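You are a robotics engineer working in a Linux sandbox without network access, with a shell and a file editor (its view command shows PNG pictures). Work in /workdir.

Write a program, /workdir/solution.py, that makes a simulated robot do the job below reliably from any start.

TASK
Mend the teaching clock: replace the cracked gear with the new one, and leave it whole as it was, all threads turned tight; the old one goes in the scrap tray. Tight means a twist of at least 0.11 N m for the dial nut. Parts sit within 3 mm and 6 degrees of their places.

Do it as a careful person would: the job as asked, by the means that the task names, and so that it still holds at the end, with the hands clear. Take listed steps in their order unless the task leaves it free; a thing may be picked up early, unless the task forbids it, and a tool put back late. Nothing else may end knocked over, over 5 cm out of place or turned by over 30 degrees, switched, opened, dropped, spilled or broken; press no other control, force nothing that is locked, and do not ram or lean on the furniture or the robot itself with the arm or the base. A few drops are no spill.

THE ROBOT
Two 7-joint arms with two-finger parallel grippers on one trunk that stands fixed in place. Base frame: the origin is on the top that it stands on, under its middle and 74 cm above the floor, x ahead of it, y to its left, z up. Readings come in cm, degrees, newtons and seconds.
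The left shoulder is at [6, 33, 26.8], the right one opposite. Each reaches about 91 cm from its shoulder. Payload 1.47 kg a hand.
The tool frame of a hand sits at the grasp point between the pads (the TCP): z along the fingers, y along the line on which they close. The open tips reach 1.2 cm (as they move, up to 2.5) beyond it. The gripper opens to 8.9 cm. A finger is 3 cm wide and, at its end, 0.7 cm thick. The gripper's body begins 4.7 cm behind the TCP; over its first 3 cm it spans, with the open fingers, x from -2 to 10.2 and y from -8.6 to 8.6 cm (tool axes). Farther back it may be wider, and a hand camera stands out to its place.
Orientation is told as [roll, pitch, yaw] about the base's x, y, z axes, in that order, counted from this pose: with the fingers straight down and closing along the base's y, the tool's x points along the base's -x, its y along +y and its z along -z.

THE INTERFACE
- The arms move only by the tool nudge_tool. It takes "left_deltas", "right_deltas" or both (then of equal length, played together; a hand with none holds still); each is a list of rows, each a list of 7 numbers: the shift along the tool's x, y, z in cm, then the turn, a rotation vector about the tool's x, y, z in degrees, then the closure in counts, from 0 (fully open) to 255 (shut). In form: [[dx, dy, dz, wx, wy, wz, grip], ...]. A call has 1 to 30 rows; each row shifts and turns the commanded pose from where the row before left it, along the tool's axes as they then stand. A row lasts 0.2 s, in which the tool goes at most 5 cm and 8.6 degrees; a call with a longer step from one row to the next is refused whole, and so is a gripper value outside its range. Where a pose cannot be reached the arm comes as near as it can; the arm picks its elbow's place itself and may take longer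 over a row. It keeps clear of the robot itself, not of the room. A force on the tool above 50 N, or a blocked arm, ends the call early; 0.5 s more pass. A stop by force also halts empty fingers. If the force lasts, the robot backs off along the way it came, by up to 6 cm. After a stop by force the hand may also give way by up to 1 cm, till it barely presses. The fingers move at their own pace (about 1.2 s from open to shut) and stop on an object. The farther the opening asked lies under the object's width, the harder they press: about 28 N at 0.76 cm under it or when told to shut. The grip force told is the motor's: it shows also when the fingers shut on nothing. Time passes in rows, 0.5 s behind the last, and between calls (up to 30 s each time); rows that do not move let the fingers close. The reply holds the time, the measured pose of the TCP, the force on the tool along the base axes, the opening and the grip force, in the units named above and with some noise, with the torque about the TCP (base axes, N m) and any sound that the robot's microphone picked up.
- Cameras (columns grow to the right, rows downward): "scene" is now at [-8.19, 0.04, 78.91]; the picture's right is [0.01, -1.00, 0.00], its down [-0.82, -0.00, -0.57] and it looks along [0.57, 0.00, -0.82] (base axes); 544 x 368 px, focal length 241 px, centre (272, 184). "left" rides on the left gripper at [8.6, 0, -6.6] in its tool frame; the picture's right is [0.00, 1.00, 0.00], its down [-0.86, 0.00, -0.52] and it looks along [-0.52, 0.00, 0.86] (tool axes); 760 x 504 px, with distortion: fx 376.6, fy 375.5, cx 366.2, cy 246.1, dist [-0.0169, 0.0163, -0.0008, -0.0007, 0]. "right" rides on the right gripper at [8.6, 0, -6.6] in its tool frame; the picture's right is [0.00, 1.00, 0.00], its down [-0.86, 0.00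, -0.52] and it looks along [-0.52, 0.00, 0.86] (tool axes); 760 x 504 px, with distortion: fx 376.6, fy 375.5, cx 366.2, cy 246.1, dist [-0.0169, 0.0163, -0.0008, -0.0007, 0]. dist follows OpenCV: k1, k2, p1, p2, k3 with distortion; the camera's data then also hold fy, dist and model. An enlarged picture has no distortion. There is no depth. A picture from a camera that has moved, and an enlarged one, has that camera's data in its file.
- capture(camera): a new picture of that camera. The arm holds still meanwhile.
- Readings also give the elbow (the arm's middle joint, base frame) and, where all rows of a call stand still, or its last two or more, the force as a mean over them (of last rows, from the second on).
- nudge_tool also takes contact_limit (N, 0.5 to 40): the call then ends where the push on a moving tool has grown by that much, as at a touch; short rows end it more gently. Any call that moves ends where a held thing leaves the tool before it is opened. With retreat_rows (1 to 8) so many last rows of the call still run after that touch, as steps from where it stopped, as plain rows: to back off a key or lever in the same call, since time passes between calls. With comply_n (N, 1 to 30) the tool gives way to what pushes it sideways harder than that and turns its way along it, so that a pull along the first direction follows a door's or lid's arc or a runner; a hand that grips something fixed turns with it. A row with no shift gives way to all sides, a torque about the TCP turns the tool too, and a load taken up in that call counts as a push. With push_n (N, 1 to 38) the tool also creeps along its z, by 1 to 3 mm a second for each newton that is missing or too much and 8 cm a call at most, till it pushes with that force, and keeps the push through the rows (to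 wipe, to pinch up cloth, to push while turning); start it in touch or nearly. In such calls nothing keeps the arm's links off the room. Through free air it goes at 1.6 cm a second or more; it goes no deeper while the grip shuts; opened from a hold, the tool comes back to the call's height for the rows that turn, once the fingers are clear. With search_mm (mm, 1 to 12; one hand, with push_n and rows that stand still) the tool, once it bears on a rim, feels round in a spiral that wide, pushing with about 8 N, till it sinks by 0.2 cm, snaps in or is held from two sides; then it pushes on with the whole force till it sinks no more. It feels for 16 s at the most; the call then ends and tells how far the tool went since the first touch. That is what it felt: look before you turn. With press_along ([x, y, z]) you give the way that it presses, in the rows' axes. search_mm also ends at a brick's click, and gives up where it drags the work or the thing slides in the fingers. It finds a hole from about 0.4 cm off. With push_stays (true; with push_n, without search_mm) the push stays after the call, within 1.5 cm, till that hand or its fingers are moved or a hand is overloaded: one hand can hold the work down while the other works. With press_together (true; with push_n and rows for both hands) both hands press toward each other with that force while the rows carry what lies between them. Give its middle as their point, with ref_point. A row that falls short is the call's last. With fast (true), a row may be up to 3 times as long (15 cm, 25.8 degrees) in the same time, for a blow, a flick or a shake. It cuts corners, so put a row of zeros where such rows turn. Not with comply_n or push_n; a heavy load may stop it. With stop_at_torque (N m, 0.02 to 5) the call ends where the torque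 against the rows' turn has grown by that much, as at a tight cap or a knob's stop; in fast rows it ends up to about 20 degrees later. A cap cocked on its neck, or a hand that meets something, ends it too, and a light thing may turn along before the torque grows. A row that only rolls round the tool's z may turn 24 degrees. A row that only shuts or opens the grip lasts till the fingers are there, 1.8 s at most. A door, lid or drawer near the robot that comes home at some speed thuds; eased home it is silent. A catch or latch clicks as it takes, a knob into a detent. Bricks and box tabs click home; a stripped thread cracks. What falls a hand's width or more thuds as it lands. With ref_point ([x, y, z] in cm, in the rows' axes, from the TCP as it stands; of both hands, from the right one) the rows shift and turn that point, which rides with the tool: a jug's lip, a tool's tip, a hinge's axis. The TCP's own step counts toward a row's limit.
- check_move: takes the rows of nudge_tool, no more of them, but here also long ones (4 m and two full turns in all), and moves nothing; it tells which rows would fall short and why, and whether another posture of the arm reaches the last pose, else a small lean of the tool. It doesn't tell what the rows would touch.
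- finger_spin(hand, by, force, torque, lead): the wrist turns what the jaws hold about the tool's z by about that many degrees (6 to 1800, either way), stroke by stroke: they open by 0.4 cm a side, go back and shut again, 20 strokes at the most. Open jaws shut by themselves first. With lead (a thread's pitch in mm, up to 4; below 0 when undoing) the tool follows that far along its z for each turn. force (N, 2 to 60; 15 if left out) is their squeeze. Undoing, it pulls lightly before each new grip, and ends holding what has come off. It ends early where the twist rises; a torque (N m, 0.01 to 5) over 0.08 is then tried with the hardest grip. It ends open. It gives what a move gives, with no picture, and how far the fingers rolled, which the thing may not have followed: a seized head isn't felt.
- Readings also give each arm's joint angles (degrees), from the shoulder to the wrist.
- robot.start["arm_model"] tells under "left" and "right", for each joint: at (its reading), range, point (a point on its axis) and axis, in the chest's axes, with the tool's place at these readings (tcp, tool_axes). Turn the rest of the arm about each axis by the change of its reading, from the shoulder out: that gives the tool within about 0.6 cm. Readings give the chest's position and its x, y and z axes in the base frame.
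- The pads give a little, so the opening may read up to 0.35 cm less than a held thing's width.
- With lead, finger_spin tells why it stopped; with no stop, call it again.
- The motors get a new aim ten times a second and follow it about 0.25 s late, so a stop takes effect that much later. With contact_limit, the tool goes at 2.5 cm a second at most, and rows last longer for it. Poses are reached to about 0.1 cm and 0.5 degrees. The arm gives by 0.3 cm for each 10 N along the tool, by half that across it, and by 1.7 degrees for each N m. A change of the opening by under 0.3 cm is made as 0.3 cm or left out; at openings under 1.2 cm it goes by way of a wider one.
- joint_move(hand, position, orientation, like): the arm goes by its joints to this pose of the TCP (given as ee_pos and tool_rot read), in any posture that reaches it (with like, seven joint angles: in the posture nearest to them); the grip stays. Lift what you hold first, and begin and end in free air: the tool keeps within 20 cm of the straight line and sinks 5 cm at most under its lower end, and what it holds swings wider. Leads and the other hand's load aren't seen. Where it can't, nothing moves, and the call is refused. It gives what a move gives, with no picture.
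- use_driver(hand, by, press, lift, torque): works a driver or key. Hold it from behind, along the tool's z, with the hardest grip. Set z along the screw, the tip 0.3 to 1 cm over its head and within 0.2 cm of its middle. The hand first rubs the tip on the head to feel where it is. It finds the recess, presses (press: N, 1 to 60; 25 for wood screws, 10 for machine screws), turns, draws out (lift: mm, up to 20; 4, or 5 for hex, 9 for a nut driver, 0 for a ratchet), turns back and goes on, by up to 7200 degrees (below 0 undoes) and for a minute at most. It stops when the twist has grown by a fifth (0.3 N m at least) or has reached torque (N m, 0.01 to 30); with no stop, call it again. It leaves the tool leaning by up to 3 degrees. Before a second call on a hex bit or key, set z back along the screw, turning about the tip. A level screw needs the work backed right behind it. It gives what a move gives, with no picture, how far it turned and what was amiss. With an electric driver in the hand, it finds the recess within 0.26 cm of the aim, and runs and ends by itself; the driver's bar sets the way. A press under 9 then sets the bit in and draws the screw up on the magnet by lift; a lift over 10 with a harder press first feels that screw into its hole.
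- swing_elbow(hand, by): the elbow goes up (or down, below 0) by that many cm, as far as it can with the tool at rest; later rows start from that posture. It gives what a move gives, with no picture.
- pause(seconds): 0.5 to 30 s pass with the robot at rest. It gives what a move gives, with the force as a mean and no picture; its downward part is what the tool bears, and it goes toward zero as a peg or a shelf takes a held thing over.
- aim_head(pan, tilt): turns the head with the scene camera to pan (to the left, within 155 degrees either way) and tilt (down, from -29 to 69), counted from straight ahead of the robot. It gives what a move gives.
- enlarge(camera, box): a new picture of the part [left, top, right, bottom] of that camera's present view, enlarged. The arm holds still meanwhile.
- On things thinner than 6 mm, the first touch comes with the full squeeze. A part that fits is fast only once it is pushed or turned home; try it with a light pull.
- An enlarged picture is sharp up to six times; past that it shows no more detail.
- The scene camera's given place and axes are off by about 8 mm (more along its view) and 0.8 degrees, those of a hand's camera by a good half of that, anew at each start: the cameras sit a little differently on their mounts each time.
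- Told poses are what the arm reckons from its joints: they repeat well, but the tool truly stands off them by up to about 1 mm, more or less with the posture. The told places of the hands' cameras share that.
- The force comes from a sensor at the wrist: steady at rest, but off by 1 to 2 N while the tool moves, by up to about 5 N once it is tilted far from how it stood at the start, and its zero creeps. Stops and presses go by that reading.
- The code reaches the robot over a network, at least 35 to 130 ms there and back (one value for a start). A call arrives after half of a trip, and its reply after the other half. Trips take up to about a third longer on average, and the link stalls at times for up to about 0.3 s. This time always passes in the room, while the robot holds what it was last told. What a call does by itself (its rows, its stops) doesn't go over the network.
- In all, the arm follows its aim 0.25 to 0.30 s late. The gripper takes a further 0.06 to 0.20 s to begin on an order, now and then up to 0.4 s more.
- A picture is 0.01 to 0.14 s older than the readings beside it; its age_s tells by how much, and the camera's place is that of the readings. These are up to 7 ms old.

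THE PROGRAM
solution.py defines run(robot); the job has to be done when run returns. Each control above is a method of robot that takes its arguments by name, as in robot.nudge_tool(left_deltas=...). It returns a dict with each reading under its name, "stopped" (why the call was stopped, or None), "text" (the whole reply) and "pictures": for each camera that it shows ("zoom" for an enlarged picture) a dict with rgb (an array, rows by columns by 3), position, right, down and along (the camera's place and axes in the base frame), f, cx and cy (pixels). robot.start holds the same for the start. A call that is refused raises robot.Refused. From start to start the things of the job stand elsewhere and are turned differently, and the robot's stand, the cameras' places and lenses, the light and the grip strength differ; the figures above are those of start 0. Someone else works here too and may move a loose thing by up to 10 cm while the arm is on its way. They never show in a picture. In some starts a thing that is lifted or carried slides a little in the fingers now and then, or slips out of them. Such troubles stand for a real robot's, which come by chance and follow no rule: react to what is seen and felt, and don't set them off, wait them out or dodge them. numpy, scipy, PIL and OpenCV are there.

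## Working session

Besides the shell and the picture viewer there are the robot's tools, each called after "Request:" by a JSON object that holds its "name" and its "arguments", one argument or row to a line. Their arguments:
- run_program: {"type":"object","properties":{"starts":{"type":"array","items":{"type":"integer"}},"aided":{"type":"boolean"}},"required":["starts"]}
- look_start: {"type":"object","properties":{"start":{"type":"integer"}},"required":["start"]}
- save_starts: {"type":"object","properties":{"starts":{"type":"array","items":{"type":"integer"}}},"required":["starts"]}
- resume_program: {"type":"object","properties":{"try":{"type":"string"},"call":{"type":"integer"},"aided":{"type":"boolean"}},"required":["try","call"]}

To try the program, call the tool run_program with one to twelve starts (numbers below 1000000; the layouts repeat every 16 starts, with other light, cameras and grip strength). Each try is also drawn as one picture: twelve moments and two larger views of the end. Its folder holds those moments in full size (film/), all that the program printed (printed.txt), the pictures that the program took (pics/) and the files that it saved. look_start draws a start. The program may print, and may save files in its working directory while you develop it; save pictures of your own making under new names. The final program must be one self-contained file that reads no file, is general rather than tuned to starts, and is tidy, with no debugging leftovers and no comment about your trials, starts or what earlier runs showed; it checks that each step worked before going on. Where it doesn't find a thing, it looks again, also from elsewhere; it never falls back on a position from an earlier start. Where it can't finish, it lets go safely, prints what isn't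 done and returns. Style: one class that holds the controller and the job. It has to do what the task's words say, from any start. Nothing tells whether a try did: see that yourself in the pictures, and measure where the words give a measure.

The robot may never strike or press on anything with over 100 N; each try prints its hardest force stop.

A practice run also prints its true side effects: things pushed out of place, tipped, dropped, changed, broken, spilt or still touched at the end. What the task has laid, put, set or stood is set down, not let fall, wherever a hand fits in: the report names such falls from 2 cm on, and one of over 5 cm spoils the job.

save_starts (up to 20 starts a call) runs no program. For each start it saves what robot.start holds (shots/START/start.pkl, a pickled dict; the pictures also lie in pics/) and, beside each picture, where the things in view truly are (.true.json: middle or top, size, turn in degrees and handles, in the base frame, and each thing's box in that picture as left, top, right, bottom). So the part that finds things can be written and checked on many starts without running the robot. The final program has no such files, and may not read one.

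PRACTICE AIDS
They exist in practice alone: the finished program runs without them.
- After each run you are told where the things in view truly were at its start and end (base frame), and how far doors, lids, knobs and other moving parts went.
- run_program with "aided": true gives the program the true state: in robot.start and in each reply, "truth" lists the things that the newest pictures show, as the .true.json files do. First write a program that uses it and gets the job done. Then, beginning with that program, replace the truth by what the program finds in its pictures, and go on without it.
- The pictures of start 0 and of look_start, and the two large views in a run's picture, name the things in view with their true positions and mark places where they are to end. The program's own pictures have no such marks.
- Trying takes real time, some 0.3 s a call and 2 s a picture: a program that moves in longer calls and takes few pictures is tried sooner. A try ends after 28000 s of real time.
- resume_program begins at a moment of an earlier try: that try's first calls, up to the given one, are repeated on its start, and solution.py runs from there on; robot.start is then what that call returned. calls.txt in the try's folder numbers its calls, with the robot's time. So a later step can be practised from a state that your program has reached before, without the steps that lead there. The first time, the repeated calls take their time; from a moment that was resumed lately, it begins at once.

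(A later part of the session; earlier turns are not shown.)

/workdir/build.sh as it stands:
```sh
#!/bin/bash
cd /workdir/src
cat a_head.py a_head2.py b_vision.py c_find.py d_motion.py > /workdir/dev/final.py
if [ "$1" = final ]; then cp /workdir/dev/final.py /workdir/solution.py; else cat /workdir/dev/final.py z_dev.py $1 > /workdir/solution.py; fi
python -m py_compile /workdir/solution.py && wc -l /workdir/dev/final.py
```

```bash
cd /workdir; cat src/c_find.py src/z_dev.py
```

```text
    def blobs(self, view, name):
        """Patches of the part's colour and size: the pixels of their thickest and their farthest point."""
        part, mask = PARTS[name], self.colour_mask(view, name).astype(np.uint8)
        mask = cv2.morphologyEx(mask, cv2.MORPH_OPEN, np.ones((3, 3)))
        count, labels, stats, _ = cv2.connectedComponentsWithStats(mask)
        found = []
        for label in np.nonzero(stats[:, cv2.CC_STAT_AREA] > 40)[0]:
            if label == 0:
                continue
            patch = (labels == label).astype(np.uint8)
            shade = np.median(self.hsv(view)[patch > 0, 1])
            outline = max(cv2.findContours(patch, cv2.RETR_EXTERNAL, cv2.CHAIN_APPROX_NONE)[0], key=len)
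            depth = cv2.distanceTransform(cv2.fillPoly(patch, [outline], 1), cv2.DIST_L2, 5)
            middle = np.argwhere(depth > 0.92 * depth.max()).mean(0)[::-1]
            spot = self.on_plane(view, middle, FACE_Z - 1)
            size = depth.max() * np.linalg.norm(spot - view.origin) / view.focal[0] / part.discs[0][0]
            x, y, _ = self.in_clock(spot)
            if 0.4 < size < 1.7 and part.shade[0] < shade < part.shade[1] and abs(x) < 48 and -28 < y < 21:
                far = outline[np.linalg.norm(outline[:, 0] - middle, axis=1).argmax(), 0]
                found.append(SimpleNamespace(middle=middle, far=far.astype(float), spot=spot, misfit=abs(np.log(size))))
        return sorted(found, key=lambda blob: blob.misfit)

    def look_for(self, name, view, pose, spread, covered=False):
        """Fits a part that ought to lie near the given pose."""
        shapes = [self.silhouette(view, name, pose[0])]
        best = pose, 0.0
        for turn in (0, -7, 7, -16, 16) if PARTS[name].pointer else (0,):
            result = self.fit(name, shapes, (pose[0], self.turn(UP * turn) @ pose[1]), spread, covered=covered)
            best = max(best, result, key=lambda found: found[1])
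            if best[1] > 0.87:
                break
        return best

    def crossing(self, views, pixels):
        """The point nearest to the rays through one pixel of each view."""
        left, right = np.zeros((3, 3)), np.zeros(3)
        for view, pixel in zip(views, pixels):
            origin, ray = self.rays(view, pixel)
            across = np.eye(3) - np.outer(ray, ray) / (ray @ ray)
            left, right = left + across, right + across @ origin
        return np.linalg.lstsq(left, right, rcond=None)[0]

    def any_pose(self, name, views, spot):
        """Pose of a part that lies near the spot in whatever way, from views from several sides."""
        seen = [(view, min(self.blobs(view, name), key=lambda blob: np.linalg.norm(blob.spot - spot), default=None))
                for view in views]
        seen = [(view, blob) for view, blob in seen if blob and np.linalg.norm(blob.spot - spot) < 7]
        if len(seen) < 2:
            return None, 0.0
        views, blobs = zip(*seen)
        middle = self.crossing(views, [blob.middle for blob in blobs])
        shapes = [self.silhouette(view, name, middle) for view in views]
        if PARTS[name].pointer:
            tips = [self.crossing(views, [blob.far for blob in blobs])]
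            tips += [self.on_plane(view, blob.far, middle[2]) for view, blob in seen]
            lines = []
            for line in [(tip - middle) / (np.linalg.norm(tip - middle) + 1e-9) for tip in tips]:
                if all(line @ other < 0.97 for other in lines):
                    lines.append(line)
        else:
            lines = [self.turn(UP * (self.dial[2] + angle))[:, 0] for angle in (0, 60, 120)]
        results = []
        for number, line in enumerate(lines):
            level = self.turn(UP * self.bearing(line)) @ self.turn([0, -np.degrees(np.arcsin(line[2])), 0])
            for roll in (0, 180, 35, -35, 145, -145, 90):
                if number == 0 or PARTS[name].pointer or roll % 180:
                    axes = level @ self.turn([roll, 0, 0])
                    start = middle - axes[:, 2] * PARTS[name].discs[0][2] / 2, axes
                    results.append(self.fit(name, shapes, start, [1, 1, 1, 25, 25, 25], covered=True))
        return max(results, key=lambda found: found[1] - 0.004 * (found[0][1][2, 2] < 0))

    def board_grid(self, step, half):
        x, y = np.meshgrid(*[np.arange(-reach, reach + step / 2, step) for reach in half])
        return x, y

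    def find_tray(self, views):
        """Middle of the black tray, or None."""
        x, y = self.board_grid(0.25, BOARD_HALF + 12)
        points, votes, count = self.on_clock(x, y, 1.9), np.zeros(x.shape), np.zeros(x.shape)
        for view in views:
            colours, shown = self.sample(view, points)
            votes += np.where((colours / self.white).max(-1) < 0.33, 1, -1) * shown
            count += shown
        dark = votes / np.maximum(count, 1)
        size = abs(np.mgrid[-30:31, -30:31]).max(0) * 0.25
        inside, around = (size < TRAY_HALF) & (size > 3.3), size > TRAY_HALF + 0.3
        score = cv2.filter2D(dark, -1, inside / inside.sum() - around / around.sum(), borderType=cv2.BORDER_CONSTANT)
        score[(abs(x) > BOARD_HALF[0] + 6) | (abs(y) > BOARD_HALF[1] + 5)] = 0
        best = np.unravel_index(score.argmax(), score.shape)
        return self.on_clock(x[best], y[best], TRAY_Z) if score[best] > 0.7 else None

    def map_board(self, views):
        """Notes how much bare board there is around each of its points."""
        x, y = self.board_grid(0.2, BOARD_HALF)
        points, votes = self.on_clock(x, y, BOARD_Z), np.zeros(x.shape)
        for view in views:
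            colours, shown = self.sample(view, points)
            colours = colours / self.white
            tint = (colours[..., 0] - colours[..., 2]) / (colours.max(-1) + 0.02)
            bare = (tint > -0.35) & (tint < 0.06) & (colours.max(-1) > 0.3) & (colours.max(-1) < 0.8)
            votes += np.where(bare, 1, -0.9) * shown
        bare = np.pad((votes > 0) & (np.hypot(x, y) > DIAL_RADIUS), 1).astype(np.uint8)
        self.bare = points, 0.2 * cv2.distanceTransform(bare, cv2.DIST_L2, 5)[1:-1, 1:-1]



# ---- development tracing (not part of the final program)
import pickle as _pickle, time as _time, traceback as _tb, functools as _ft
_LOG = open("log.txt", "w"); _VIEWS = []; _DEPTH = [0]; _N = [0]
def _fmt(m, x):
    if isinstance(x, tuple) and len(x) == 2 and isinstance(x[1], np.ndarray) and x[1].shape == (3, 3):
        if m.dial is None: return str(np.round(x[0], 2))
        e = Rotation.from_matrix(m.turn(-UP * m.dial[2]) @ x[1]).as_euler("xyz", degrees=True)
        return "<%.2f %.2f %.2f|%.1f %.1f %.1f>" % (*m.in_clock(x[0]), *e)
    if isinstance(x, (tuple, list)): return "(" + ",".join(_fmt(m, y) for y in x[:4]) + ")"
    if isinstance(x, np.ndarray): return str(np.round(x, 2)) if x.size < 7 else "arr"
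    if isinstance(x, (float, np.floating)): return "%.2f" % x
    if isinstance(x, SimpleNamespace): return "v%s" % getattr(x, "n", "")
    return str(x)
def _say(*a): print(" " * _DEPTH[0], *a, sep="", file=_LOG, flush=True)
def _trace(name, big):
    f = getattr(ClockMender, name)
    @_ft.wraps(f)
    def g(m, *a, **k):
        head = "%s(%s)" % (name, ",".join(_fmt(m, x) for x in a))
        if big: _say("> t=%.0f #%d " % (m.state["t"], _N[0]), head); _DEPTH[0] += 1
        try: r = f(m, *a, **k)
        except Exception as e:
            if big: _DEPTH[0] -= 1
            _say("! ", name, " ", repr(e)); raise
        if big: _DEPTH[0] -= 1
        extra = ""
        if name == "check_hold": extra = " hold %s %s at %s" % (np.round(m.hold[0], 2), np.round(Rotation.from_matrix(m.hold[1] @ np.diag([1., -1, -1])).as_rotvec(degrees=True), 1), _fmt(m, m.held_pose()))
        if name in ("follow_dial", "calibrate", "find_clock"): extra = " dial %s" % np.round(m.dial, 2) + (" mount %s" % np.round(m.mount, 2) if name == "calibrate" else "")
        if name == "tighten": extra = " twist %.3f" % m.twist
        if name == "check_clock": extra = " misfits %s" % m.misfits
        if r is not None or extra: _say("= ", name if big else head, " ", _fmt(m, r), extra)
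        return r
    setattr(ClockMender, name, g)
for _n in "find_clock choose_arm survey search approach close_on lift lower park scrap check_clock line_up slide_on unscrew screw_on tighten put_away put_on note_loss withdraw turn_over".split():
    if hasattr(ClockMender, _n): _trace(_n, True)
for _n in "calibrate find_tray follow_dial look_for any_pose check_hold free_place nut_is_free".split(): _trace(_n, False)
_call = ClockMender.call
def _traced_call(m, control, **k):
    _N[0] += 1
    r = _call(m, control, **k); h = m.hand
    if control not in ("capture", "enlarge", "check_move"):
        rows = k.get(h + "_deltas", []); opts = {a: b for a, b in k.items() if "deltas" not in a and a not in ("position", "orientation", "like", "hand")}
        snd = r["text"].split("sound")[-1][:60].replace("\n", " ") if "sound" in r["text"] else ""
        _say(". #%d t=%.1f n%d %s %s roll %.0f F%s Mz %.2f op %.2f q3,5,7 %s %s %s" % (_N[0], r["t"], len(rows), "".join("%s=%s" % (a[:4], b) for a, b in opts.items()), _fmt(m, m.tool()), m.roll_of(m.tool()),
             m.reading("wrist_force"), m.reading("moment")[2], m.reading("opening"), np.round(m.reading("joint angles"))[2::2], ("STOP " + r["stopped"].split("): ")[-1][:38]) if r["stopped"] else "", snd))
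    return r
ClockMender.call = _traced_call
_view_of = ClockMender.view_of
def _traced_view(m, picture, on_hand):
    v = _view_of(m, picture, on_hand); v.n = len(_VIEWS)
    _VIEWS.append(dict(picture=picture, on_hand=on_hand, tool=v.tool, opening=v.opening, dial=m.dial, mount=m.mount, white=m.white, held=m.held, hold=m.hold, truth=m.state.get("truth"), call=_N[0], hand=m.hand))
    return v
ClockMender.view_of = _traced_view
def run(robot):
    t0 = _time.time()
    try: (globals().get("dev_main") or (lambda r: ClockMender(r).mend()))(robot)
    except Exception: _say(_tb.format_exc()); print(_tb.format_exc()[-600:])
    _say("wall %.0f" % (_time.time() - t0)); _pickle.dump(_VIEWS, open("log.pkl", "wb"))
```

```bash
cd /workdir; head -c 29000 src/d_motion.py
```

```text
    # ------------------------------------------------------------------ the arm

    def call(self, control, **arguments):
        reply = getattr(self.robot, control)(**arguments)
        if f"{self.hand}_ee_pos" in reply:
            self.state = reply
        return reply

    def reading(self, name):
        return self.state[f"{self.hand}_{name}"]

    def tool(self):
        axes = Rotation.from_euler("xyz", self.reading("tool_rot"), degrees=True).as_matrix()
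        return np.array(self.reading("ee_pos"), float), axes @ np.diag([-1.0, 1.0, -1.0])

    def shoulder(self, hand=None):
        return self.robot.start["chest position"] + np.array(self.robot.start["arm_model"][hand or self.hand]["point"][0])

    def facing(self, heading):
        """Tool axes with the fingers straight down and the camera on the side of that heading."""
        return self.turn(UP * heading) @ np.diag([1.0, -1.0, -1.0])

    def rolled(self, position, roll):
        """The upright tool pose at a position with the wrist rolled so far from the middle of its range."""
        return position, self.facing(self.bearing(position - self.shoulder()) + roll)

    def roll_of(self, pose):
        return self.wrap(self.bearing(pose[1][:, 1]) + 90 - self.bearing(pose[0] - self.shoulder()))

    def reaches(self, pose):
        wrist = np.linalg.norm((pose[0] - 26 * pose[1][:, 2] - self.shoulder())[:2])
        return 23.5 < wrist < 70.3 and abs(self.roll_of(pose)) < WRIST_RANGE + 15

    def play(self, rows, **options):
        """Plays rows of shifts and turns; tells whether a stop that was asked for ended them."""
        rows = [[*map(float, row), self.grip] for row in rows]
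        for first in range(0, len(rows), 30):
            stopped = self.call("nudge_tool", **{f"{self.hand}_deltas": rows[first:first + 30]}, **options)["stopped"]
            if self.held and ("held thing" in (stopped or "") or self.reading("opening") < 0.5):
                raise Slipped(f"the {self.held} slipped out of the fingers")
            if stopped and not options:
                raise Trouble(f"the arm was stopped: {stopped}")
            if stopped:
                return True
        return False

    def move(self, pose, step=3.0, **options):
        """Goes straight to a pose, rolling the way that the wrist allows."""
        start = self.tool()
        swing = self.wrap(self.bearing(pose[1][:, 1]) - self.bearing(start[1][:, 1]))
        if abs(swing) > 20:
            swing += 360 * np.round((self.roll_of(pose) - self.roll_of(start) - swing) / 360)
        lean = Rotation.from_matrix(start[1].T @ self.turn(-UP * swing) @ pose[1]).as_rotvec(degrees=True)
        shift = pose[0] - start[0]
        count = int(np.ceil(max(np.linalg.norm(shift) / step, (abs(swing) + np.linalg.norm(lean)) / 8.4, 1)))
        way = [self.turn(UP * swing * share) @ start[1] @ self.turn(lean * share) for share in np.linspace(0, 1, count + 1)]
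        return self.play([[*(shift / count) @ a, *Rotation.from_matrix(a.T @ b).as_rotvec(degrees=True)]
                          for a, b in zip(way, way[1:])], **options)

    def shift(self, offset, step=3.0, **options):
        position, axes = self.tool()
        return self.move((position + offset, axes), step, **options)

    def settle(self, pose):
        for _ in range(3):
            if np.linalg.norm((self.tool()[0] - pose[0]) * [1, 1, 0.3]) < 0.035 and np.allclose(self.tool()[1], pose[1], atol=0.008):
                return
            self.move(pose)

    def rise(self, height=TRAVEL_Z):
        gap = height - self.tool()[0][2]
        if gap > 0.3:
            self.shift(UP * gap)

    def travel(self, pose):
        """Goes to a pose by way of a height that clears the clock."""
        self.rise()
        position, axes = pose
        self.move((np.r_[position[:2], max(position[2], TRAVEL_Z)], axes))
        if position[2] < TRAVEL_Z - 0.1:
            self.move(pose)

    def stroke(self, angle, step=23.0, rise=0.0, **options):
        """Rolls the tool about its own axis; above zero is anticlockwise seen from above."""
        count = max(1, int(np.ceil(abs(angle) / step)))
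        return self.play([[0, 0, -rise / count, 0, 0, -angle / count]] * count, **options)

    def aim_jaws(self, opening):
        """Sets the opening that the next rows ask for."""
        self.grip = int(np.interp(opening, [0, 1.2, 2.28, 3.29, 5.4, 8.88], [255, 220, 190, 160, 100, 0]))

    def jaws(self, opening):
        self.aim_jaws(opening)
        self.play([np.zeros(6)])
        return self.reading("opening")

    def look(self):
        return self.view_of(self.call("capture", camera=self.hand)["pictures"][self.hand], True)

    def look_closely(self, view, camera, point, radius):
        """An enlarged picture of what lies within the radius around a point of that view."""
        size = np.array(view.rgb.shape[1::-1])
        half = np.clip(view.focal[0] * radius / ((point - view.origin) @ view.axes[:, 2]) / size[1], 0.09, 0.5) * size
        middle = np.clip(self.project(view, point), half, size - half)
        box = [int(value) for value in np.r_[middle - half, middle + half]]
        return self.view_of(self.call("enlarge", camera=camera, box=box)["pictures"]["zoom"], view.on_hand)

    # ------------------------------------------------------------------ getting to know the place

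    def find_clock(self):
        picture = self.state["pictures"]["scene"]
        for pan, tilt in ((0, 55), (-35, 50), (35, 50), (0, 35), (None, None)):
            view = self.view_of(picture, False)
            rough = self.spot_dial(view)
            if rough is not None:
                close = self.look_closely(view, "scene", np.r_[rough[:2], FACE_Z], 15)
                found = self.measure_dial(close, rough, known_turn=False)
                if found:
                    self.dial = found[0]
                    return
            if pan is None:
                raise Trouble("the clock's dial is nowhere to be seen")
            for self.hand in ("left", "right"):
                self.stand_aside(33)
            self.call("aim_head", pan=pan, tilt=tilt)
            picture = self.call("capture", camera="scene")["pictures"]["scene"]

    def stand_aside(self, distance):
        """Lifts the hand high and takes it that far to its own side."""
        axes = self.tool()[1]
        radius = np.linalg.norm((self.tool()[0] - self.shoulder())[:2])
        inward = (self.shoulder() - self.tool()[0]) * [1, 1, 0] * max(0, 1 - 50 / radius)
        self.move((np.r_[(self.tool()[0] + inward)[:2], 42], axes), 4.5)
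        self.move((np.array([50, np.sign(self.shoulder()[1]) * distance, 46]), axes), 4.5)

    def choose_arm(self):
        """Takes the arm that stays off the side of the 12, where the leaflet stands, if it reaches the whole board."""
        ends = self.on_clock([20, -24], [-7, 8], 0)
        reach = {hand: np.linalg.norm((ends - self.shoulder(hand))[:, :2], axis=1).max() for hand in ("left", "right")}
        working = min(reach, key=lambda hand: self.in_clock(self.shoulder(hand))[1])
        if reach[working] > 70:
            working = min(reach, key=reach.get)
        self.hand = "left" if working == "right" else "right"
        self.stand_aside(min(33, np.sign(self.shoulder()[1]) * self.dial[1] + 43))
        self.hand = working

    def survey(self):
        """Looks at the clock from several sides; calibrates the hand camera and finds the tray and the gear."""
        self.rise(36)
        position, axes = self.rolled(self.on_clock(0, 0, 35), 0)
        spin = self.robot.start["arm_model"][self.hand]["axis"][0][2]
        self.call("joint_move", hand=self.hand, position=position.tolist(),
                  orientation=Rotation.from_matrix(axes @ np.diag([-1.0, 1.0, -1.0])).as_euler("xyz", degrees=True).tolist(),
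                  like=[float(spin * self.bearing(position - self.shoulder())), 10, 0, 90, 0, 80, 0])
        self.aim_jaws(4)
        views = [self.look()]
        for stations in (((10, -2, 23, 110), (-10, -2, 23, -10), (0, 0, 16, -WRIST_RANGE)),
                         ((8, -6, 26, -70), (-8, -6, 26, 50), (0, -3, 20, WRIST_RANGE))):
            for *place, roll in stations:
                self.move(self.rolled(self.on_clock(*place), roll), 4)
                views.append(self.look())
            if self.calibrate(views):
                self.tray = self.find_tray(views)
                if self.tray is not None:
                    break
        if self.tray is None:
            raise Trouble("the dial or the scrap tray could not be made out")
        self.map_board(views)
        self.poses = {name: self.seat(name) for name in self.stack}
        gears = [blob for view in views for blob in self.blobs(view, NEW_GEAR)
                 if np.linalg.norm(self.in_clock(blob.spot)[:2]) > DIAL_RADIUS]
        if gears:
            spot = min(gears, key=lambda blob: blob.misfit).spot
            self.poses[NEW_GEAR] = np.r_[spot[:2], BOARD_Z], self.seat(NEW_GEAR)[1]
        else:
            self.poses[NEW_GEAR] = self.search(NEW_GEAR)

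    def follow_dial(self, view):
        found = self.measure_dial(view, self.dial)
        if found and len(found[2][0]) > 24:
            self.dial = found[0]

    def lookout(self, spot, height, roll):
        """A tool pose within reach from which the camera sees the spot."""
        position = np.r_[spot[:2], height]
        for _ in range(2):
            position = np.r_[spot[:2], height] + self.rolled(position, roll)[1][:, 0] * (height - 14) * 0.4
            x, y, _ = self.in_clock(position)
            out = self.on_clock(np.clip(x, -36, 24), min(y, 6), height) - self.shoulder() * [1, 1, 0]
            radius = np.hypot(*out[:2])
            position = np.r_[self.shoulder()[:2] + out[:2] * np.clip(radius, 26, 73 - 0.3 * height) / radius, height]
        return self.rolled(position, roll)

    def search(self, name):
        """Finds a part that is not where it was, and how it lies."""
        self.aim_jaws(8.8)
        last = self.poses.get(name, self.seat(name))[0]
        others = [pose[0] for other, pose in self.poses.items()
                  if other != name and other not in self.strays and PARTS[other].discs == PARTS[name].discs]
        tried = []
        for spot, height, roll in [(last, 22, 0), (last, 22, 120), (last, 22, -120)] + [
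                (self.on_clock(x, -4, 0), 30, roll) for x, roll in ((-20, -90), (-20, 90), (16, 90), (16, -90))]:
            self.travel(self.lookout(spot, height, roll))
            for blob in self.blobs(self.look(), name)[:3]:
                if any(np.linalg.norm((blob.spot - place)[:2]) < 2 for place in others + tried):
                    continue
                views = []
                for side in sorted((-110, 0, 110), key=lambda angle: abs(angle - roll - 1)):
                    self.travel(self.lookout(blob.spot, 16, side))
                    views.append(self.look())
                pose, match = self.any_pose(name, views, blob.spot)
                if match > 0.7:
                    self.strays.discard(name)
                    return pose
                tried.append(blob.spot)
        raise Trouble(f"the {name} is nowhere to be seen")

    # ------------------------------------------------------------------ taking and putting

    def obstacles(self, but=None):
        """What stands on the board, as upright cylinders (x, y, radius, top)."""
        things = [(*self.dial[:2], DIAL_RADIUS, FACE_Z), (*self.dial[:2], 0.4, PARTS[NUT].pin)]
        for along in np.linspace(-1, 1, 9):
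            for x, y in ((along, -1), (along, 1), (-1, along), (1, along)):
                things.append((*self.on_clock(*self.in_clock(self.tray) + 5.2 * np.array([x, y, 0]))[:2], 0.6, 3.0))
        for name, (position, axes) in self.poses.items():
            part = PARTS[name]
            if name != but and name not in self.strays:
                things += [(*position[:2], radius, position[2] + top) for radius, _, top in part.discs]
                for x in np.arange(2, part.pointer[3], 1.0) if part.pointer else ():
                    things.append((*(position + axes[:, 0] * x)[:2], 0.6, position[2] + part.pointer[5]))
        return np.array(things)

    def crowding(self, pose, opening, obstacles):
        """How deep the open gripper would get into the things around it and toward the leaflet."""
        inner = opening / 2
        points = [(x, side * y, z) for side in (-1, 1) for x in np.linspace(-1.5, 1.5, 5)
                  for y, z in ((inner, TIP), (inner + 0.8, TIP), (inner + 1.45, TIP - 1.75), (inner + 2.3, TIP - 4.1))]
        points += [(x, y, -4.7) for x in (-2, 4, 10.2) for y in (-7, -3, 0, 3, 7)]
        points = pose[0] + np.array(points) @ pose[1].T
        sideways = obstacles[:, 2] + 0.3 - np.linalg.norm(points[:, None, :2] - obstacles[:, :2], axis=2)
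        depth = np.minimum(sideways, obstacles[:, 3] + 0.05 - points[:, 2:]).max(1)
        return max(depth.max(), BOARD_Z + 0.05 - points[:, 2].min(), 0.2 * (self.in_clock(points)[:, 1].max() - 18), 0)

    def holding_pose(self, goal, hold):
        """The tool pose that puts a part so held at the goal."""
        axes = goal[1] @ hold[1].T
        return goal[0] - axes @ hold[0], axes

    def grasp(self, name, pose, heading, lean):
        """The hold on a part with the camera toward a heading of the part's frame and the tool leaning so far."""
        part = PARTS[name]
        axes = self.facing(heading) @ self.turn([0, lean, 0])
        tips = UP * (part.bite + 1.5 * abs(np.sin(np.radians(lean))))
        return (axes[:, 2] * TIP - tips) @ axes, axes.T

    def plan_grasp(self, name, pose, goal):
        """The hold that is clear and within reach here and, if it can be, at the goal."""
        part, obstacles, choices = PARTS[name], self.obstacles(name), []
        for heading in (0, 180, -15, 15, 165, 195) if part.pointer else range(0, 360, 15):
            for lean in (0, -6, 6, -12, 12, -20, 20):
                hold = self.grasp(name, pose, heading, lean)
                here, there = self.holding_pose(pose, hold), self.holding_pose(goal, hold)
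                cost = (abs(lean) + 60 * self.crowding(here, part.width + 1.4, obstacles)
                        + 20 * self.crowding(there, part.width + 1.4, obstacles) + 50 * (not self.reaches(there))
                        + abs(self.roll_of(here) - self.roll_of(self.tool())) / 100
                        + (part.pointer is not None) * (4 * (heading > 90) + 8 * (heading % 180 > 0)))
                if self.reaches(here):
                    choices.append((cost, hold))
        if not choices:
            raise Trouble(f"the {name} lies out of reach")
        return min(choices, key=lambda choice: choice[0])[1]

    def approach(self, name, goal):
        """Hovers over the part and looks at it; gives the hold planned for it."""
        part = PARTS[name]
        for _ in range(5):
            if name in self.strays:
                self.poses[name] = self.search(name)
            pose = self.poses[name]
            if self.tilt(pose[1][:, 2]) > 45:
                raise Trouble(f"the {name} lies overturned")
            hold = self.plan_grasp(name, pose, goal)
            position, axes = self.holding_pose(pose, hold)
            self.aim_jaws(part.width + 1.4)
            self.travel((position + pose[1][:, 2] * 2.8, axes))
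            view = self.look()
            if name in self.stack:
                self.follow_dial(view)
                found, match = self.inspect(name, view)
            else:
                found, match = self.look_for(name, view, pose, [0.6, 0.6, 0.04, 2, 2, 6], covered=True)
            if match > (0.45 if name in self.stack else 0.75):
                self.poses[name] = found
                if np.linalg.norm(found[0] - pose[0]) < 1 and abs(self.wrap(self.bearing(found[1][:, 0]) - self.bearing(pose[1][:, 0]))) < 25:
                    return hold
            else:
                self.strays.add(name)
        raise Trouble(f"the {name} could not be approached")

    def close_on(self, name, hold):
        """Goes down around the part and shuts the jaws; tells whether they hold it."""
        pose = self.holding_pose(self.poses[name], hold)
        self.settle((pose[0] + self.poses[name][1][:, 2] * 2.4, pose[1]))
        self.move(pose, 0.4, contact_limit=6)
        if np.linalg.norm(self.tool()[0] - pose[0]) < 0.4 and abs(self.jaws(0) - PARTS[name].width) < 0.35:
            position, axes = self.tool()
            self.held, self.hold = name, ((self.poses[name][0] - position) @ axes * [1, 0, 1], hold[1])
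            return True
        self.let_go(PARTS[name].width + 1.4)
        return False

    def let_go(self, opening=None):
        opening = opening or self.reading("opening") + 1.3
        self.held = None
        self.jaws(opening)
        self.shift(-2.8 * self.tool()[1][:, 2], 1.5)

    def lift(self):
        """Draws the held part straight up, off its pin if it sits on one."""
        name = self.held
        clear = self.tool()[0][2] + (PARTS[name].pin - PARTS[name].seat[2] + 0.4 if name in self.stack else 1.2)
        for _ in range(5):
            if not self.shift(UP * max(clear - self.tool()[0][2], 0.1), 0.4, contact_limit=7):
                break
        else:
            self.let_go()
            raise Slipped(f"the {name} does not come free")
        if name in self.stack:
            self.stack.remove(name)
            self.misfits.discard(name)
        self.rise()

    def take(self, name, goal):
        for _ in range(4):
            if self.close_on(name, self.approach(name, goal)):
                return self.lift()
        raise Trouble(f"the {name} could not be gripped")

    def held_pose(self):
        position, axes = self.tool()
        return position + axes @ self.hold[0], axes @ self.hold[1]

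    def check_hold(self):
        """Measures how the part sits in the fingers now; gives the view."""
        name, view = self.held, self.look()
        pose, (position, axes) = self.held_pose(), self.tool()
        close = self.look_closely(view, self.hand, pose[0], max(PARTS[name].discs[0][0], 2.2))
        shapes = [self.silhouette(picture, name, pose[0]) for picture in (view, close)]
        best = pose, 0.0
        for slide, turn in ((0, 0), (0, 8), (0, -8), (0.7, 0), (0.4, 16), (0.4, -16)):
            start = pose[0] + axes[:, 2] * slide, self.turn(pose[1][:, 2] * turn * bool(PARTS[name].pointer)) @ pose[1]
            best = max(best, self.fit(name, shapes, start, [0.2, 0.08, 0.3, 1.5, 5, 8], axes), key=lambda found: found[1])
            if best[1] > 0.9:
                break
        if best[1] > 0.65:
            self.hold = (best[0][0] - position) @ axes, axes.T @ best[0][1]
        return view, best[1] > 0.65

    def lower(self, goal):
        """Sets the held part down at the goal; tells whether it came to rest there."""
        position, axes = self.holding_pose(goal, self.hold)
        self.move((np.r_[position[:2], self.tool()[0][2]], axes))
        self.move((position + UP * 3.2, axes))
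        if not self.move((position + UP * 0.7, axes), 0.4, contact_limit=5):
            self.move((position - UP * 0.6, axes), 0.12, contact_limit=3)
        if self.held_pose()[0][2] > goal[0][2] + 1.1:
            self.rise()
            return False
        name, self.poses[self.held] = self.held, (np.r_[self.held_pose()[0][:2], goal[0][2]], goal[1])
        self.let_go()
        pose, match = self.look_for(name, self.look(), self.poses[name], [0.6, 0.6, 0.04, 2, 2, 6])
        if match < 0.7:
            self.strays.add(name)
        else:
            self.poses[name] = pose
        return True

    def free_place(self, name, taken=()):
        """A pose on the bare board, close to the dial, with room for the part and the fingers."""
        part, axes = PARTS[name], self.seat(name)[1]
        points, room = self.bare
        room = room.copy()
        for x, y, radius, _ in [*self.obstacles(name), *[(*place[:2], 1.5, 0) for place in taken]]:
            room = np.minimum(room, np.hypot(points[..., 0] - x, points[..., 1] - y) - radius)
        lack = np.maximum(4.6 - room, 0)
        for x in np.arange(3, part.pointer[3] + 1, 1.0) if part.pointer else ():
            columns, rows = np.round(self.turn(UP * part.turn)[:2, 0] * x / 0.2).astype(int)
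            lack = np.maximum(lack, 1.8 - np.roll(room, (-rows, -columns), (0, 1)))
        local, reach = self.in_clock(points), np.linalg.norm((points - self.shoulder())[..., :2], axis=-1)
        cost = (20 * lack + np.hypot(local[..., 0], local[..., 1]) + 2 * np.maximum(local[..., 1] - 2, 0)
                + 5 * np.maximum(abs(reach - 47) - 19, 0))
        return points[np.unravel_index(cost.argmin(), cost.shape)], axes

    def park(self):
        """Lays the held part on the bare board."""
        taken = []
        for _ in range(4):
            position, axes = self.free_place(self.held, taken)
            axes = self.reachable_turn(position, axes)
            self.travel((np.r_[position[:2], TRAVEL_Z], self.holding_pose((position, axes), self.hold)[1]))
            self.check_hold()
            if self.lower((position, axes)):
                return
            taken.append(position)
        raise Trouble(f"there is no room to put the {self.held} down")

    def reachable_turn(self, position, axes):
        """The part's axes, turned no more than the wrist needs to put it there; a round part stays as it is."""
        if not PARTS[self.held].pointer:
            axes = self.turn(UP * self.bearing(self.held_pose()[1][:, 0]))
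        obstacles = self.obstacles(self.held)

        def cost(turn):
            pose = self.holding_pose((position, self.turn(UP * turn) @ axes), self.hold)
            return abs(turn) + 999 * (not self.reaches(pose)) + 100 * self.crowding(pose, 3.5, obstacles)

        return self.turn(UP * min(range(-180, 180, 10), key=cost)) @ axes

    def scrap(self):
        """Lays the held gear in the tray."""
        for height in (TRAVEL_Z, 24, 24):
            axes = self.reachable_turn(self.tray, None)
            position, tool_axes = self.holding_pose((self.tray, axes), self.hold)
            self.travel((np.r_[position[:2], height], tool_axes))
            tray = self.find_tray([self.check_hold()[0]])
            if tray is None:
                continue
            self.tray = tray
            if self.lower((tray, self.reachable_turn(tray, None))):
                offset = self.in_clock(self.poses[OLD_GEAR][0]) - self.in_clock(tray)
                self.scrapped = OLD_GEAR not in self.strays and np.hypot(*offset[:2]) < 2
                return
        raise Trouble("the cracked gear could not be laid in the tray")

    # ------------------------------------------------------------------ work on the clock

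    def inspect(self, name, view):
        """Pose of a part that ought to sit on its pin."""
        position, axes = self.seat(name)
        axes = self.turn(UP * self.bearing(self.poses[name][1][:, 0])) if PARTS[name].pointer else axes
        axes = axes @ self.turn([0, 4 * (name == MINUTE), 0])
        spread = [0.04, 0.04, 0.4, 1.5, 1.5, 8]
        best = self.look_for(name, view, (position, axes), spread, covered=True)
        if best[1] < 0.7:
            others = [(position + UP * height, axes) for height in (0.8, 1.6)]
            for blob in self.blobs(view, name)[:1] if PARTS[name].pointer else ():
                heading = self.bearing(self.on_plane(view, blob.far, position[2] + PARTS[name].pointer[5]) - position)
                others.append((position, self.turn(UP * heading)))
            for pose in others:
                best = max(best, self.look_for(name, view, pose, spread, covered=True), key=lambda found: found[1] - 0.05 * (found is not best))
        return best

    def check_clock(self):
        """Looks at the parts on the clock and notes those that do not sit right."""
        view = self.look()
        self.follow_dial(view)
        for name in self.stack:
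            (position, axes), match = self.inspect(name, view)
            place, upright = self.seat(name)
            turn = self.wrap(self.bearing(axes[:, 0]) - self.bearing(upright[:, 0])) if PARTS[name].pointer else 0
            if match > 0.5:
                self.poses[name] = position, axes
            if name == self.stack[-1] and (match < 0.5 or abs(position[2] - place[2]) > 0.27) or match > 0.5 and abs(turn) > 3.5:
                self.misfits.add(name)

    def line_up(self, goal):
        """Brings the held part's bore right over its pin; tells whether the hold allows it."""
        name = self.held
        for _ in range(3):
            view, seen = self.check_hold()
            self.follow_dial(view)
            position = np.r_[self.seat(name)[0][:2], PARTS[name].pin + 0.25]
            pose = self.holding_pose((position, goal), self.hold)
            if not seen or not self.reaches(pose) or self.tilt(-pose[1][:, 2]) > 25:
                return False
            near = np.linalg.norm(pose[0] - self.tool()[0]) < 0.4
            self.settle((np.r_[pose[0][:2], max(pose[0][2], self.tool()[0][2] - 0.3)], pose[1]) if not near else pose)
            self.settle(pose)
            if near:
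                break
        return True

    def slide_on(self, name):
        """Slides the held gear or hand down its pin onto its seat."""
        part, (place, upright) = PARTS[name], self.seat(name)
        position, axes = self.holding_pose((place, upright), self.hold)
        if not self.reaches((position, axes)):
            return False
        self.travel((np.r_[position[:2], TRAVEL_Z], axes))
        away = self.turn(UP * self.dial[2])[:, 1] * (-1 if name == NEW_GEAR else 1)
        on_pin, misses = False, 0
        for attempt in range(9):
            if not on_pin and not self.line_up(upright):
                return False
            self.shift(UP * (place[2] - 0.3 - self.held_pose()[0][2]), 0.16, contact_limit=4)
            height = self.held_pose()[0][2]
            if height < place[2] + 0.25:
                return True
            if height > part.pin - 0.3 and misses >= 2 or on_pin and attempt > 4:
                self.play([np.zeros(6)] * 3, push_n=7, search_mm=3)
            elif on_pin:
                self.shift(UP * 0.1 + away * 0.07)
            on_pin = self.held_pose()[0][2] < part.pin - 0.3
            if not on_pin:
                misses += 1
                self.shift(UP * 0.35)
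        return False

    def regrip_nut(self, roll, height):
        """Opens the fingers, rolls the wrist back and grips the nut anew, the tips at that height."""
        self.held = None
        self.jaws(4.0)
        self.stroke(roll - self.roll_of(self.tool()))
        self.move(self.rolled(self.on_clock(0, 0, height + TIP), roll))
        if abs(self.jaws(0) - PARTS[NUT].width) > 0.35:
            raise Slipped("the nut is not on the arbor")

    def nut_is_free(self):
        """Pulls lightly at the gripped nut."""
        start = self.tool()[0][2]
        for needed in (0.1, 0.28):
            self.play([[0, 0, -0.11, 0, 0, 0]] * 2)
            if self.tool()[0][2] - start < needed:
                return False
        return True

    def unscrew(self):
        """Turns the nut off the arbor and lifts it."""
        self.aim_jaws(4.0)
        self.travel(self.rolled(self.on_clock(0, 0, TRAVEL_Z), -WRIST_RANGE))
        view = self.look()
        self.follow_dial(view)
        (position, _), match = self.inspect(NUT, view)
        if match < 0.6:
            raise Trouble("the nut is not to be seen on the arbor")
        bottom = max(position[2], PARTS[NUT].seat[2])
        pose = self.rolled(self.on_clock(0, 0, bottom + 0.2 + TIP), -WRIST_RANGE)
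        self.settle((pose[0] + UP * 2.6, pose[1]))
        self.move(pose, 0.4, contact_limit=6)
        self.twist, rise = 0.0, PITCH * 2 * WRIST_RANGE / 360
        for _ in range(14):
            self.regrip_nut(-WRIST_RANGE, min(bottom, 7.95) + 0.15)
            self.stroke(2 * WRIST_RANGE, rise=rise)
            bottom += rise
            if self.nut_is_free():
                self.held, self.hold = NUT, self.grasp(NUT, None, 0, 0)
                return self.lift()
        raise Trouble("the nut does not come off")

    def screw_on(self):
        """Starts the held nut on the arbor and turns it down until it bears."""
        place, axes = self.rolled(self.seat(NUT)[0], WRIST_RANGE)
        heading = self.bearing(axes[:, 1]) - self.bearing(self.holding_pose((place, np.eye(3)), self.hold)[1][:, 1])
        upright = self.turn(UP * heading)
        position, axes = self.holding_pose((place, upright), self.hold)
        if self.tilt(-axes[:, 2]) > 6:
            return False
        self.travel((np.r_[position[:2], TRAVEL_Z], axes))
        for attempt in range(4):
            if not self.line_up(upright) or self.tilt(-self.tool()[1][:, 2]) > 6:
                return False
       
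```

```bash
cd /workdir; tail -c +28700 src/d_motion.py
```

```text
lace, upright), self.hold)
        if self.tilt(-axes[:, 2]) > 6:
            return False
        self.travel((np.r_[position[:2], TRAVEL_Z], axes))
        for attempt in range(4):
            if not self.line_up(upright) or self.tilt(-self.tool()[1][:, 2]) > 6:
                return False
            self.shift(-UP * 1.0, 0.1, contact_limit=4)
            if attempt == 3:
                self.play([np.zeros(6)] * 3, push_n=6, search_mm=2)
            if self.held_pose()[0][2] < PARTS[NUT].pin - 0.1 or attempt == 3:
                break
            self.shift(UP * 0.35)
        self.shift(-UP * 0.1)
        self.stack.append(NUT)
        self.poses[NUT] = self.seat(NUT)
        self.held, sink = None, PITCH * 2 * WRIST_RANGE / 360
        for count in range(14):
            bears = self.stroke(-WRIST_RANGE - self.roll_of(self.tool()), 23 if count < 6 else 10, -sink, stop_at_torque=0.07)
            if bears and self.tighten():
                return True
            self.regrip_nut(WRIST_RANGE, 7.5)
        return True

    def twist_reading(self):
        self.play([np.zeros(6)] * 2)
        return self.reading("moment")[2]

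    def tighten(self):
        """Turns the nut on in small steps, reading the twist; tells whether it took any."""
        self.jaws(4.0)
        self.stroke(60 - self.roll_of(self.tool()))
        self.move(self.rolled(self.on_clock(0, 0, 7.4 + TIP), 60))
        zero = self.twist_reading()
        self.jaws(0)
        self.twist = 0.0
        for step in range(45):
            self.play([[0, 0, 0, 0, 0, 3], np.zeros(6), np.zeros(6)])
            self.twist = max(self.twist, self.reading("moment")[2] - zero)
            if self.twist > TIGHTEN_TO or step > 14 and self.twist < 0.05:
                break
        return self.twist > TIGHT + 0.02

    # ------------------------------------------------------------------ the job

    def put_away(self, name):
        """Takes a part off the clock, or from wherever it lies, and lays it aside."""
        if name == NUT and name in self.stack:
            self.unscrew()
        else:
            self.take(name, (self.tray, self.seat(name)[1]) if name == OLD_GEAR else self.free_place(name))
        if name == OLD_GEAR:
            self.scrap()
        else:
            self.park()

    def put_on(self, name):
        """Takes a part and mounts it; a part that will not go on as it is held is laid down again."""
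        self.take(name, self.seat(name))
        if not (self.screw_on() if name == NUT else self.slide_on(name)):
            self.shift(UP * max(TRAVEL_Z - self.tool()[0][2], 0.1), 0.4, contact_limit=10)
            return self.park()
        if name not in self.stack:
            self.stack.append(name)
        self.poses[name] = self.seat(name)
        self.let_go()
        self.check_clock()
        if name == NUT and self.twist < TIGHT + 0.02:
            self.misfits.add(NUT)

    def next_step(self):
        """Does what the clock needs next; tells whether there was anything to do."""
        goal = [NEW_GEAR, HOUR, MINUTE, NUT]
        sound = self.stack == goal[:len(self.stack)] and not self.misfits
        wanted = goal[len(self.stack)] if sound and len(self.stack) < len(goal) else None
        in_the_way = sorted(self.strays - {wanted} - set(self.stack))
        if in_the_way:
            self.put_away(in_the_way[0])
        elif not sound:
            self.put_away(self.stack[-1])
        elif not self.scrapped:
            self.put_away(OLD_GEAR)
        elif wanted:
            self.put_on(wanted)
        else:
            return False
        return True

    def note_loss(self):
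        """Opens the empty fingers and marks the part that got away."""
        name, self.held = self.held, None
        if name:
            self.poses[name] = self.tool()[0], self.poses[name][1]
            self.strays.add(name)
            self.misfits.discard(name)
            self.stack = [other for other in self.stack if other != name]
        self.jaws(4.0)

    def withdraw(self):
        """Lays down whatever is still held and takes the hand clear."""
        for step in (lambda: self.held and self.park(), lambda: self.let_go(4.5), lambda: self.rise(28)):
            try:
                step()
            except (Trouble, self.robot.Refused):
                self.held = None

    def mend(self):
        try:
            self.find_clock()
            self.choose_arm()
            self.survey()
            for _ in range(30):
                try:
                    if not self.next_step():
                        print(f"The clock is mended; the nut took {self.twist:.2f} N m.")
                        break
                except Slipped:
                    self.note_loss()
            else:
                raise Trouble("too many steps went wrong")
        except (Trouble, self.robot.Refused) as trouble:
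            missing = [name for name in (NEW_GEAR, HOUR, MINUTE, NUT) if name not in self.stack or name in self.misfits]
            print(f"Not finished: {trouble}. Not mounted rightly: {', '.join(missing) or 'nothing'}. "
                  f"The cracked gear is {'' if self.scrapped else 'not '}in the tray.")
        self.withdraw()


def run(robot):
    ClockMender(robot).mend()
```

```bash
cd /workdir; cat dev/t0.py dev/u.py dev/t4.py; ls dev runs | head -100
```

```text
from u import *
import sys,time,types
src=open('/workdir/dev/final.py').read()
S=types.ModuleType('S'); exec(src,S.__dict__)
class V(S.ClockMender):
    def __init__(s): s.mount=np.zeros(6); s.white=np.ones(3); s._t=(np.zeros(3),np.eye(3)); s._o=3.8
    def tool(s): return s._t
    def reading(s,k): return s._o
    def v(s,l):
        tag=l[0]; s._t=l[3]; s._o=3.8
        if tag=='high': s._o=8.88
        if tag.split()[0] in('grip','lift','over','seated','nut','screw','tight','stop'): s._o=2.7 if ('nut' in tag or len(tag.split())==1) else 1.6 if 'gear' in tag else 2.2
        if 'dial nut' in tag and tag.split()[0] in('put','high','pre'): s._o=4.4
        return s.view_of(l[2],True)
def prep(st):
    L=load(f'010_start{st}'); m=V()
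    idx=[0,1,3]+[i for i,l in enumerate(L) if l[1]!='zoom' and l[0] in('high cracked gear','put hour hand')]
    assert m.calibrate([m.v(L[i]) for i in idx]); return m,L
import numpy as np, cv2, pickle, json, glob
from scipy.spatial.transform import Rotation as Rot
np.set_printoptions(precision=3, suppress=True, linewidth=160)
def Rz(a): return Rot.from_euler('z',a,degrees=True).as_matrix()
def proj(p,P):
    R=np.array([p['right'],p['down'],p['along']]); q=(np.asarray(P)-p['position'])@R.T
    x=q[...,0]/q[...,2];y=q[...,1]/q[...,2]
    if 'dist' in p:
        k1,k2,p1,p2,k3=p['dist'];r2=x*x+y*y;g=1+k1*r2+k2*r2*r2+k3*r2**3
        x,y=x*g+2*p1*x*y+p2*(r2+2*x*x),y*g+p1*(r2+2*y*y)+2*p2*x*y
    return np.stack([p['f']*x+p['cx'],p.get('fy',p['f'])*y+p['cy']],-1)
def rect(p,c,yaw,z,half,s):
    n=int(2*half*s); g=(np.arange(n)-(n-1)/2)/s; X,Y=np.meshgrid(g,-g)
    P=np.stack([X,Y,np.full_like(X,z)],-1)@Rz(yaw).T+[c[0],c[1],0]
    uv=proj(p,P).astype(np.float32); return cv2.remap(p['rgb'],uv[...,0],uv[...,1],cv2.INTER_CUBIC)
def save(n,im): cv2.imwrite('/workdir/pics/'+n,np.ascontiguousarray(im[...,::-1]))
def tile(ims,cols,scale=1):
    ims=[cv2.resize(i,None,fx=scale,fy=scale,interpolation=cv2.INTER_AREA) for i in ims]
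    h=max(i.shape[0] for i in ims);w=max(i.shape[1] for i in ims)
    W=np.zeros((h*((len(ims)+cols-1)//cols),w*cols,3),np.uint8)
    for k,i in enumerate(ims): W[h*(k//cols):h*(k//cols)+i.shape[0],w*(k%cols):w*(k%cols)+i.shape[1]]=i if i.ndim==3 else i[...,None]
    return W
def load(run): return pickle.load(open(f'/workdir/runs/{run}/log.pkl','rb'))
def true(s): return {t['name']:t for t in json.load(open(f'/workdir/shots/{s}/pics/000_scene.true.json'))['things'] if 'centre' in t}
from t0 import *
ims=[]
for s in (0,1,2,3,4,6,8,12):
    m,L=prep(s); m.robot=types.SimpleNamespace(start=pickle.load(open(f'../shots/{s}/start.pkl','rb'))); m.hand='left' if s==8 else 'right'
    vs=[m.v(L[i]) for i in range(5)]; m.tray=m.find_tray(vs); m.map_board(vs); m.strays=set(); m.poses={}
    out=[m.in_clock(m.tray).round(1)]
    l=[l for l in L if l[0]=='put cracked gear'][0]; t=m.find_tray([m.v(l)]); out.append(None if t is None else m.in_clock(t).round(1))
    for n in (S.NEW_GEAR,S.NUT,S.MINUTE,S.HOUR,S.OLD_GEAR):
        out.append([(m.in_clock(b.spot)[:2].round(0).tolist(),round(float(b.misfit),2)) for v in vs[:1]+vs[3:4] for b in m.blobs(v,n)])
    for n in (S.NUT,S.MINUTE,S.HOUR):
        m.poses[n]=m.free_place(n); out.append(m.in_clock(m.poses[n][0])[:2].round(1))
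    print(s,*out)
    ims.append(np.clip(m.bare[1]*50+(m.bare[1]>0)*50,0,255).astype(np.uint8)[::-1])
save('a.png',tile(ims,4,1.2))
dev:
cal.pkl
cal.py
e1.py
e2.py
e3.py
e4.py
e5.py
final.py
kin.py
lib0.py
mont.py
p1.py
p1b.py
p2.py
short.py
t0.py
t1.py
t2.py
t3.py
t4.py
u.py
v1.py
v2.py
v3.py
v4.py
v5.py

runs:
002_start9
003_start11
004_start2
006_start2
007_start2
008_start2
009_start1
009_start12
009_start5
009_start8
010_start0
010_start1
010_start12
010_start2
010_start3
010_start4
010_start6
010_start8
```

```bash
cd /workdir; ./build.sh
```

```text
1192 /workdir/dev/final.py
```

Request:
{"name": "run_program", "arguments": {
  "starts": [0,2,3,8],
  "aided": true
}}

```text
start 0: the program ran to its end; ended at 360 s after 289 calls; force stops 0; side effects: none; picture: runs/011_start0/film.png
truly, at the start (base frame, cm): teaching clock dial middle [46.6, -6.0, 4.5], turned 41.0 degrees; new gear middle [65.2, 0.8, 1.9], turned 41.0 degrees; hour hand middle [47.7, -5.1, 4.9], turned 41.0 degrees; minute hand middle [43.9, -2.9, 6.3], turned 131.0 degrees; dial nut middle [46.6, -6.0, 7.8], turned 41.0 degrees; cracked gear middle [49.3, -9.2, 3.9], turned 41.0 degrees; scrap tray top [23.2, -15.6, 1.2], turned 41.0 degrees; leaflet middle [21.7, 22.1, 13.3], turned 51.0 degrees; clock lesson board middle [46.6, -6.0, 0.9], turned 41.0 degrees
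truly, at the end (base frame, cm): teaching clock dial middle [46.6, -6.0, 4.5], turned 41.0 degrees; new gear middle [49.3, -9.2, 3.9], turned 41.0 degrees; hour hand middle [47.7, -5.0, 4.9], turned 41.0 degrees; minute hand middle [57.7, 9.5, 1.1], turned 155.0 degrees; dial nut middle [35.8, -18.2, 1.4], turned -143.0 degrees; cracked gear middle [23.2, -15.0, 2.3], turned 43.0 degrees; scrap tray top [23.2, -15.6, 1.2], turned 41.0 degrees; clock lesson board middle [46.6, -6.0, 0.9], turned 41.0 degrees
Not finished: the minute hand lies overturned. Not mounted rightly: minute hand, dial nut. The cracked gear is in the tray.

start 2: the program ran to its end; ended at 298 s after 225 calls; force stops 0; side effects: none; picture: runs/011_start2/film.png
truly, at the start (base frame, cm): teaching clock dial middle [51.1, -21.6, 4.5], turned -1.0 degrees; new gear middle [69.5, -28.9, 1.9], turned -1.0 degrees; hour hand middle [52.5, -21.7, 4.9], turned -1.0 degrees; minute hand middle [51.2, -17.6, 6.3], turned 89.0 degrees; dial nut middle [51.1, -21.6, 7.8], turned -1.0 degrees; cracked gear middle [51.0, -25.8, 3.9], turned -1.0 degrees; scrap tray top [27.2, -13.3, 1.2], turned -1.0 degrees; leaflet middle [34.2, 11.7, 13.3], turned -8.0 degrees; clock lesson board middle [51.1, -21.6, 0.9], turned -1.0 degrees; scrap tray middle [27.2, -13.3, 1.9], turned -1.0 degrees
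truly, at the end (base frame, cm): teaching clock dial middle [51.1, -21.7, 4.5], turned -1.0 degrees; small gear middle [51.1, -21.7, 3.3], turned -1.0 degrees; new gear middle [51.0, -25.9, 3.9], turned 0.0 degrees; hour hand middle [52.6, -21.7, 4.9], turned -1.0 degrees; minute hand middle [68.6, -17.7, 1.1], turned 86.0 degrees; dial nut middle [35.3, -25.5, 1.4], turned 157.0 degrees; cracked gear middle [27.2, -13.3, 2.3], turned 0.0 degrees; scrap tray top [27.2, -13.3, 1.2], turned -1.0 degrees; clock lesson board middle [51.1, -21.6, 0.9], turned -1.0 degrees; leaflet middle [34.2, 11.7, 13.3], turned -8.0 degrees
Not finished: the minute hand lies overturned. Not mounted rightly: minute hand, dial nut. The cracked gear is in the tray.

start 3: the program ran to its end; ended at 424 s after 298 calls; force stops 0; side effects: none; picture: runs/011_start3/film.png
truly, at the start (base frame, cm): teaching clock dial middle [40.2, 2.2, 4.5], turned 137.0 degrees; new gear middle [31.4, 20.0, 1.9], turned 137.0 degrees; hour hand middle [39.1, 3.2, 4.9], turned 137.0 degrees; minute hand middle [37.4, -0.7, 6.3], turned -133.0 degrees; dial nut middle [40.2, 2.2, 7.8], turned 137.0 degrees; cracked gear middle [43.1, 5.3, 3.9], turned 137.0 degrees; scrap tray top [52.3, -20.0, 1.2], turned 137.0 degrees; clock lesson board middle [40.2, 2.2, 0.9], turned 137.0 degrees; scrap tray middle [52.3, -20.0, 1.9], turned 137.0 degrees
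truly, at the end (base frame, cm): teaching clock dial middle [40.1, 2.2, 4.5], turned 137.0 degrees; new gear middle [43.0, 5.2, 3.9], turned 137.0 degrees; hour hand middle [39.1, 3.1, 4.9], turned 137.0 degrees; minute hand middle [37.2, -0.7, 6.3], turned -135.0 degrees; dial nut middle [40.1, 2.2, 7.8], turned -178.0 degrees; cracked gear middle [52.0, -19.8, 2.3], turned 137.0 degrees; scrap tray top [52.3, -20.0, 1.2], turned 137.0 degrees; clock lesson board middle [40.2, 2.2, 0.9], turned 137.0 degrees; scrap tray middle [52.3, -20.0, 1.9], turned 137.0 degrees
The clock is mended; the nut took 0.48 N m.

start 8: the program ran to its end; ended at 301 s after 224 calls; force stops 0; side effects: none; picture: runs/011_start8/film.png
truly, at the start (base frame, cm): teaching clock dial middle [44.9, 2.2, 4.5], turned 49.0 degrees; new gear middle [62.2, 11.7, 1.9], turned 49.0 degrees; hour hand middle [45.8, 3.3, 4.9], turned 49.0 degrees; minute hand middle [41.8, 4.8, 6.3], turned 139.0 degrees; dial nut middle [44.9, 2.2, 7.8], turned 49.0 degrees; cracked gear middle [48.1, -0.6, 3.9], turned 49.0 degrees; scrap tray top [23.2, -10.9, 1.2], turned 49.0 degrees; leaflet middle [28.5, 30.5, 13.3], turned 46.0 degrees; clock lesson board middle [44.9, 2.2, 0.9], turned 49.0 degrees; scrap tray middle [23.2, -10.9, 1.9], turned 49.0 degrees
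truly, at the end (base frame, cm): teaching clock dial middle [44.8, 2.2, 4.5], turned 49.0 degrees; small gear middle [44.9, 2.1, 3.3], turned 50.0 degrees; new gear middle [48.0, -0.6, 3.9], turned 50.0 degrees; hour hand middle [45.7, 3.3, 4.9], turned 50.0 degrees; minute hand middle [53.4, 18.2, 1.6], turned 145.0 degrees; dial nut middle [35.7, -11.3, 1.4], turned -150.0 degrees; cracked gear middle [23.2, -10.4, 2.3], turned 50.0 degrees; scrap tray top [23.2, -10.9, 1.2], turned 49.0 degrees; clock lesson board middle [44.8, 2.2, 0.9], turned 49.0 degrees; leaflet middle [28.5, 30.5, 13.3], turned 46.0 degrees
Not finished: the minute hand lies overturned. Not mounted rightly: minute hand, dial nut. The cracked gear is in the tray.
```

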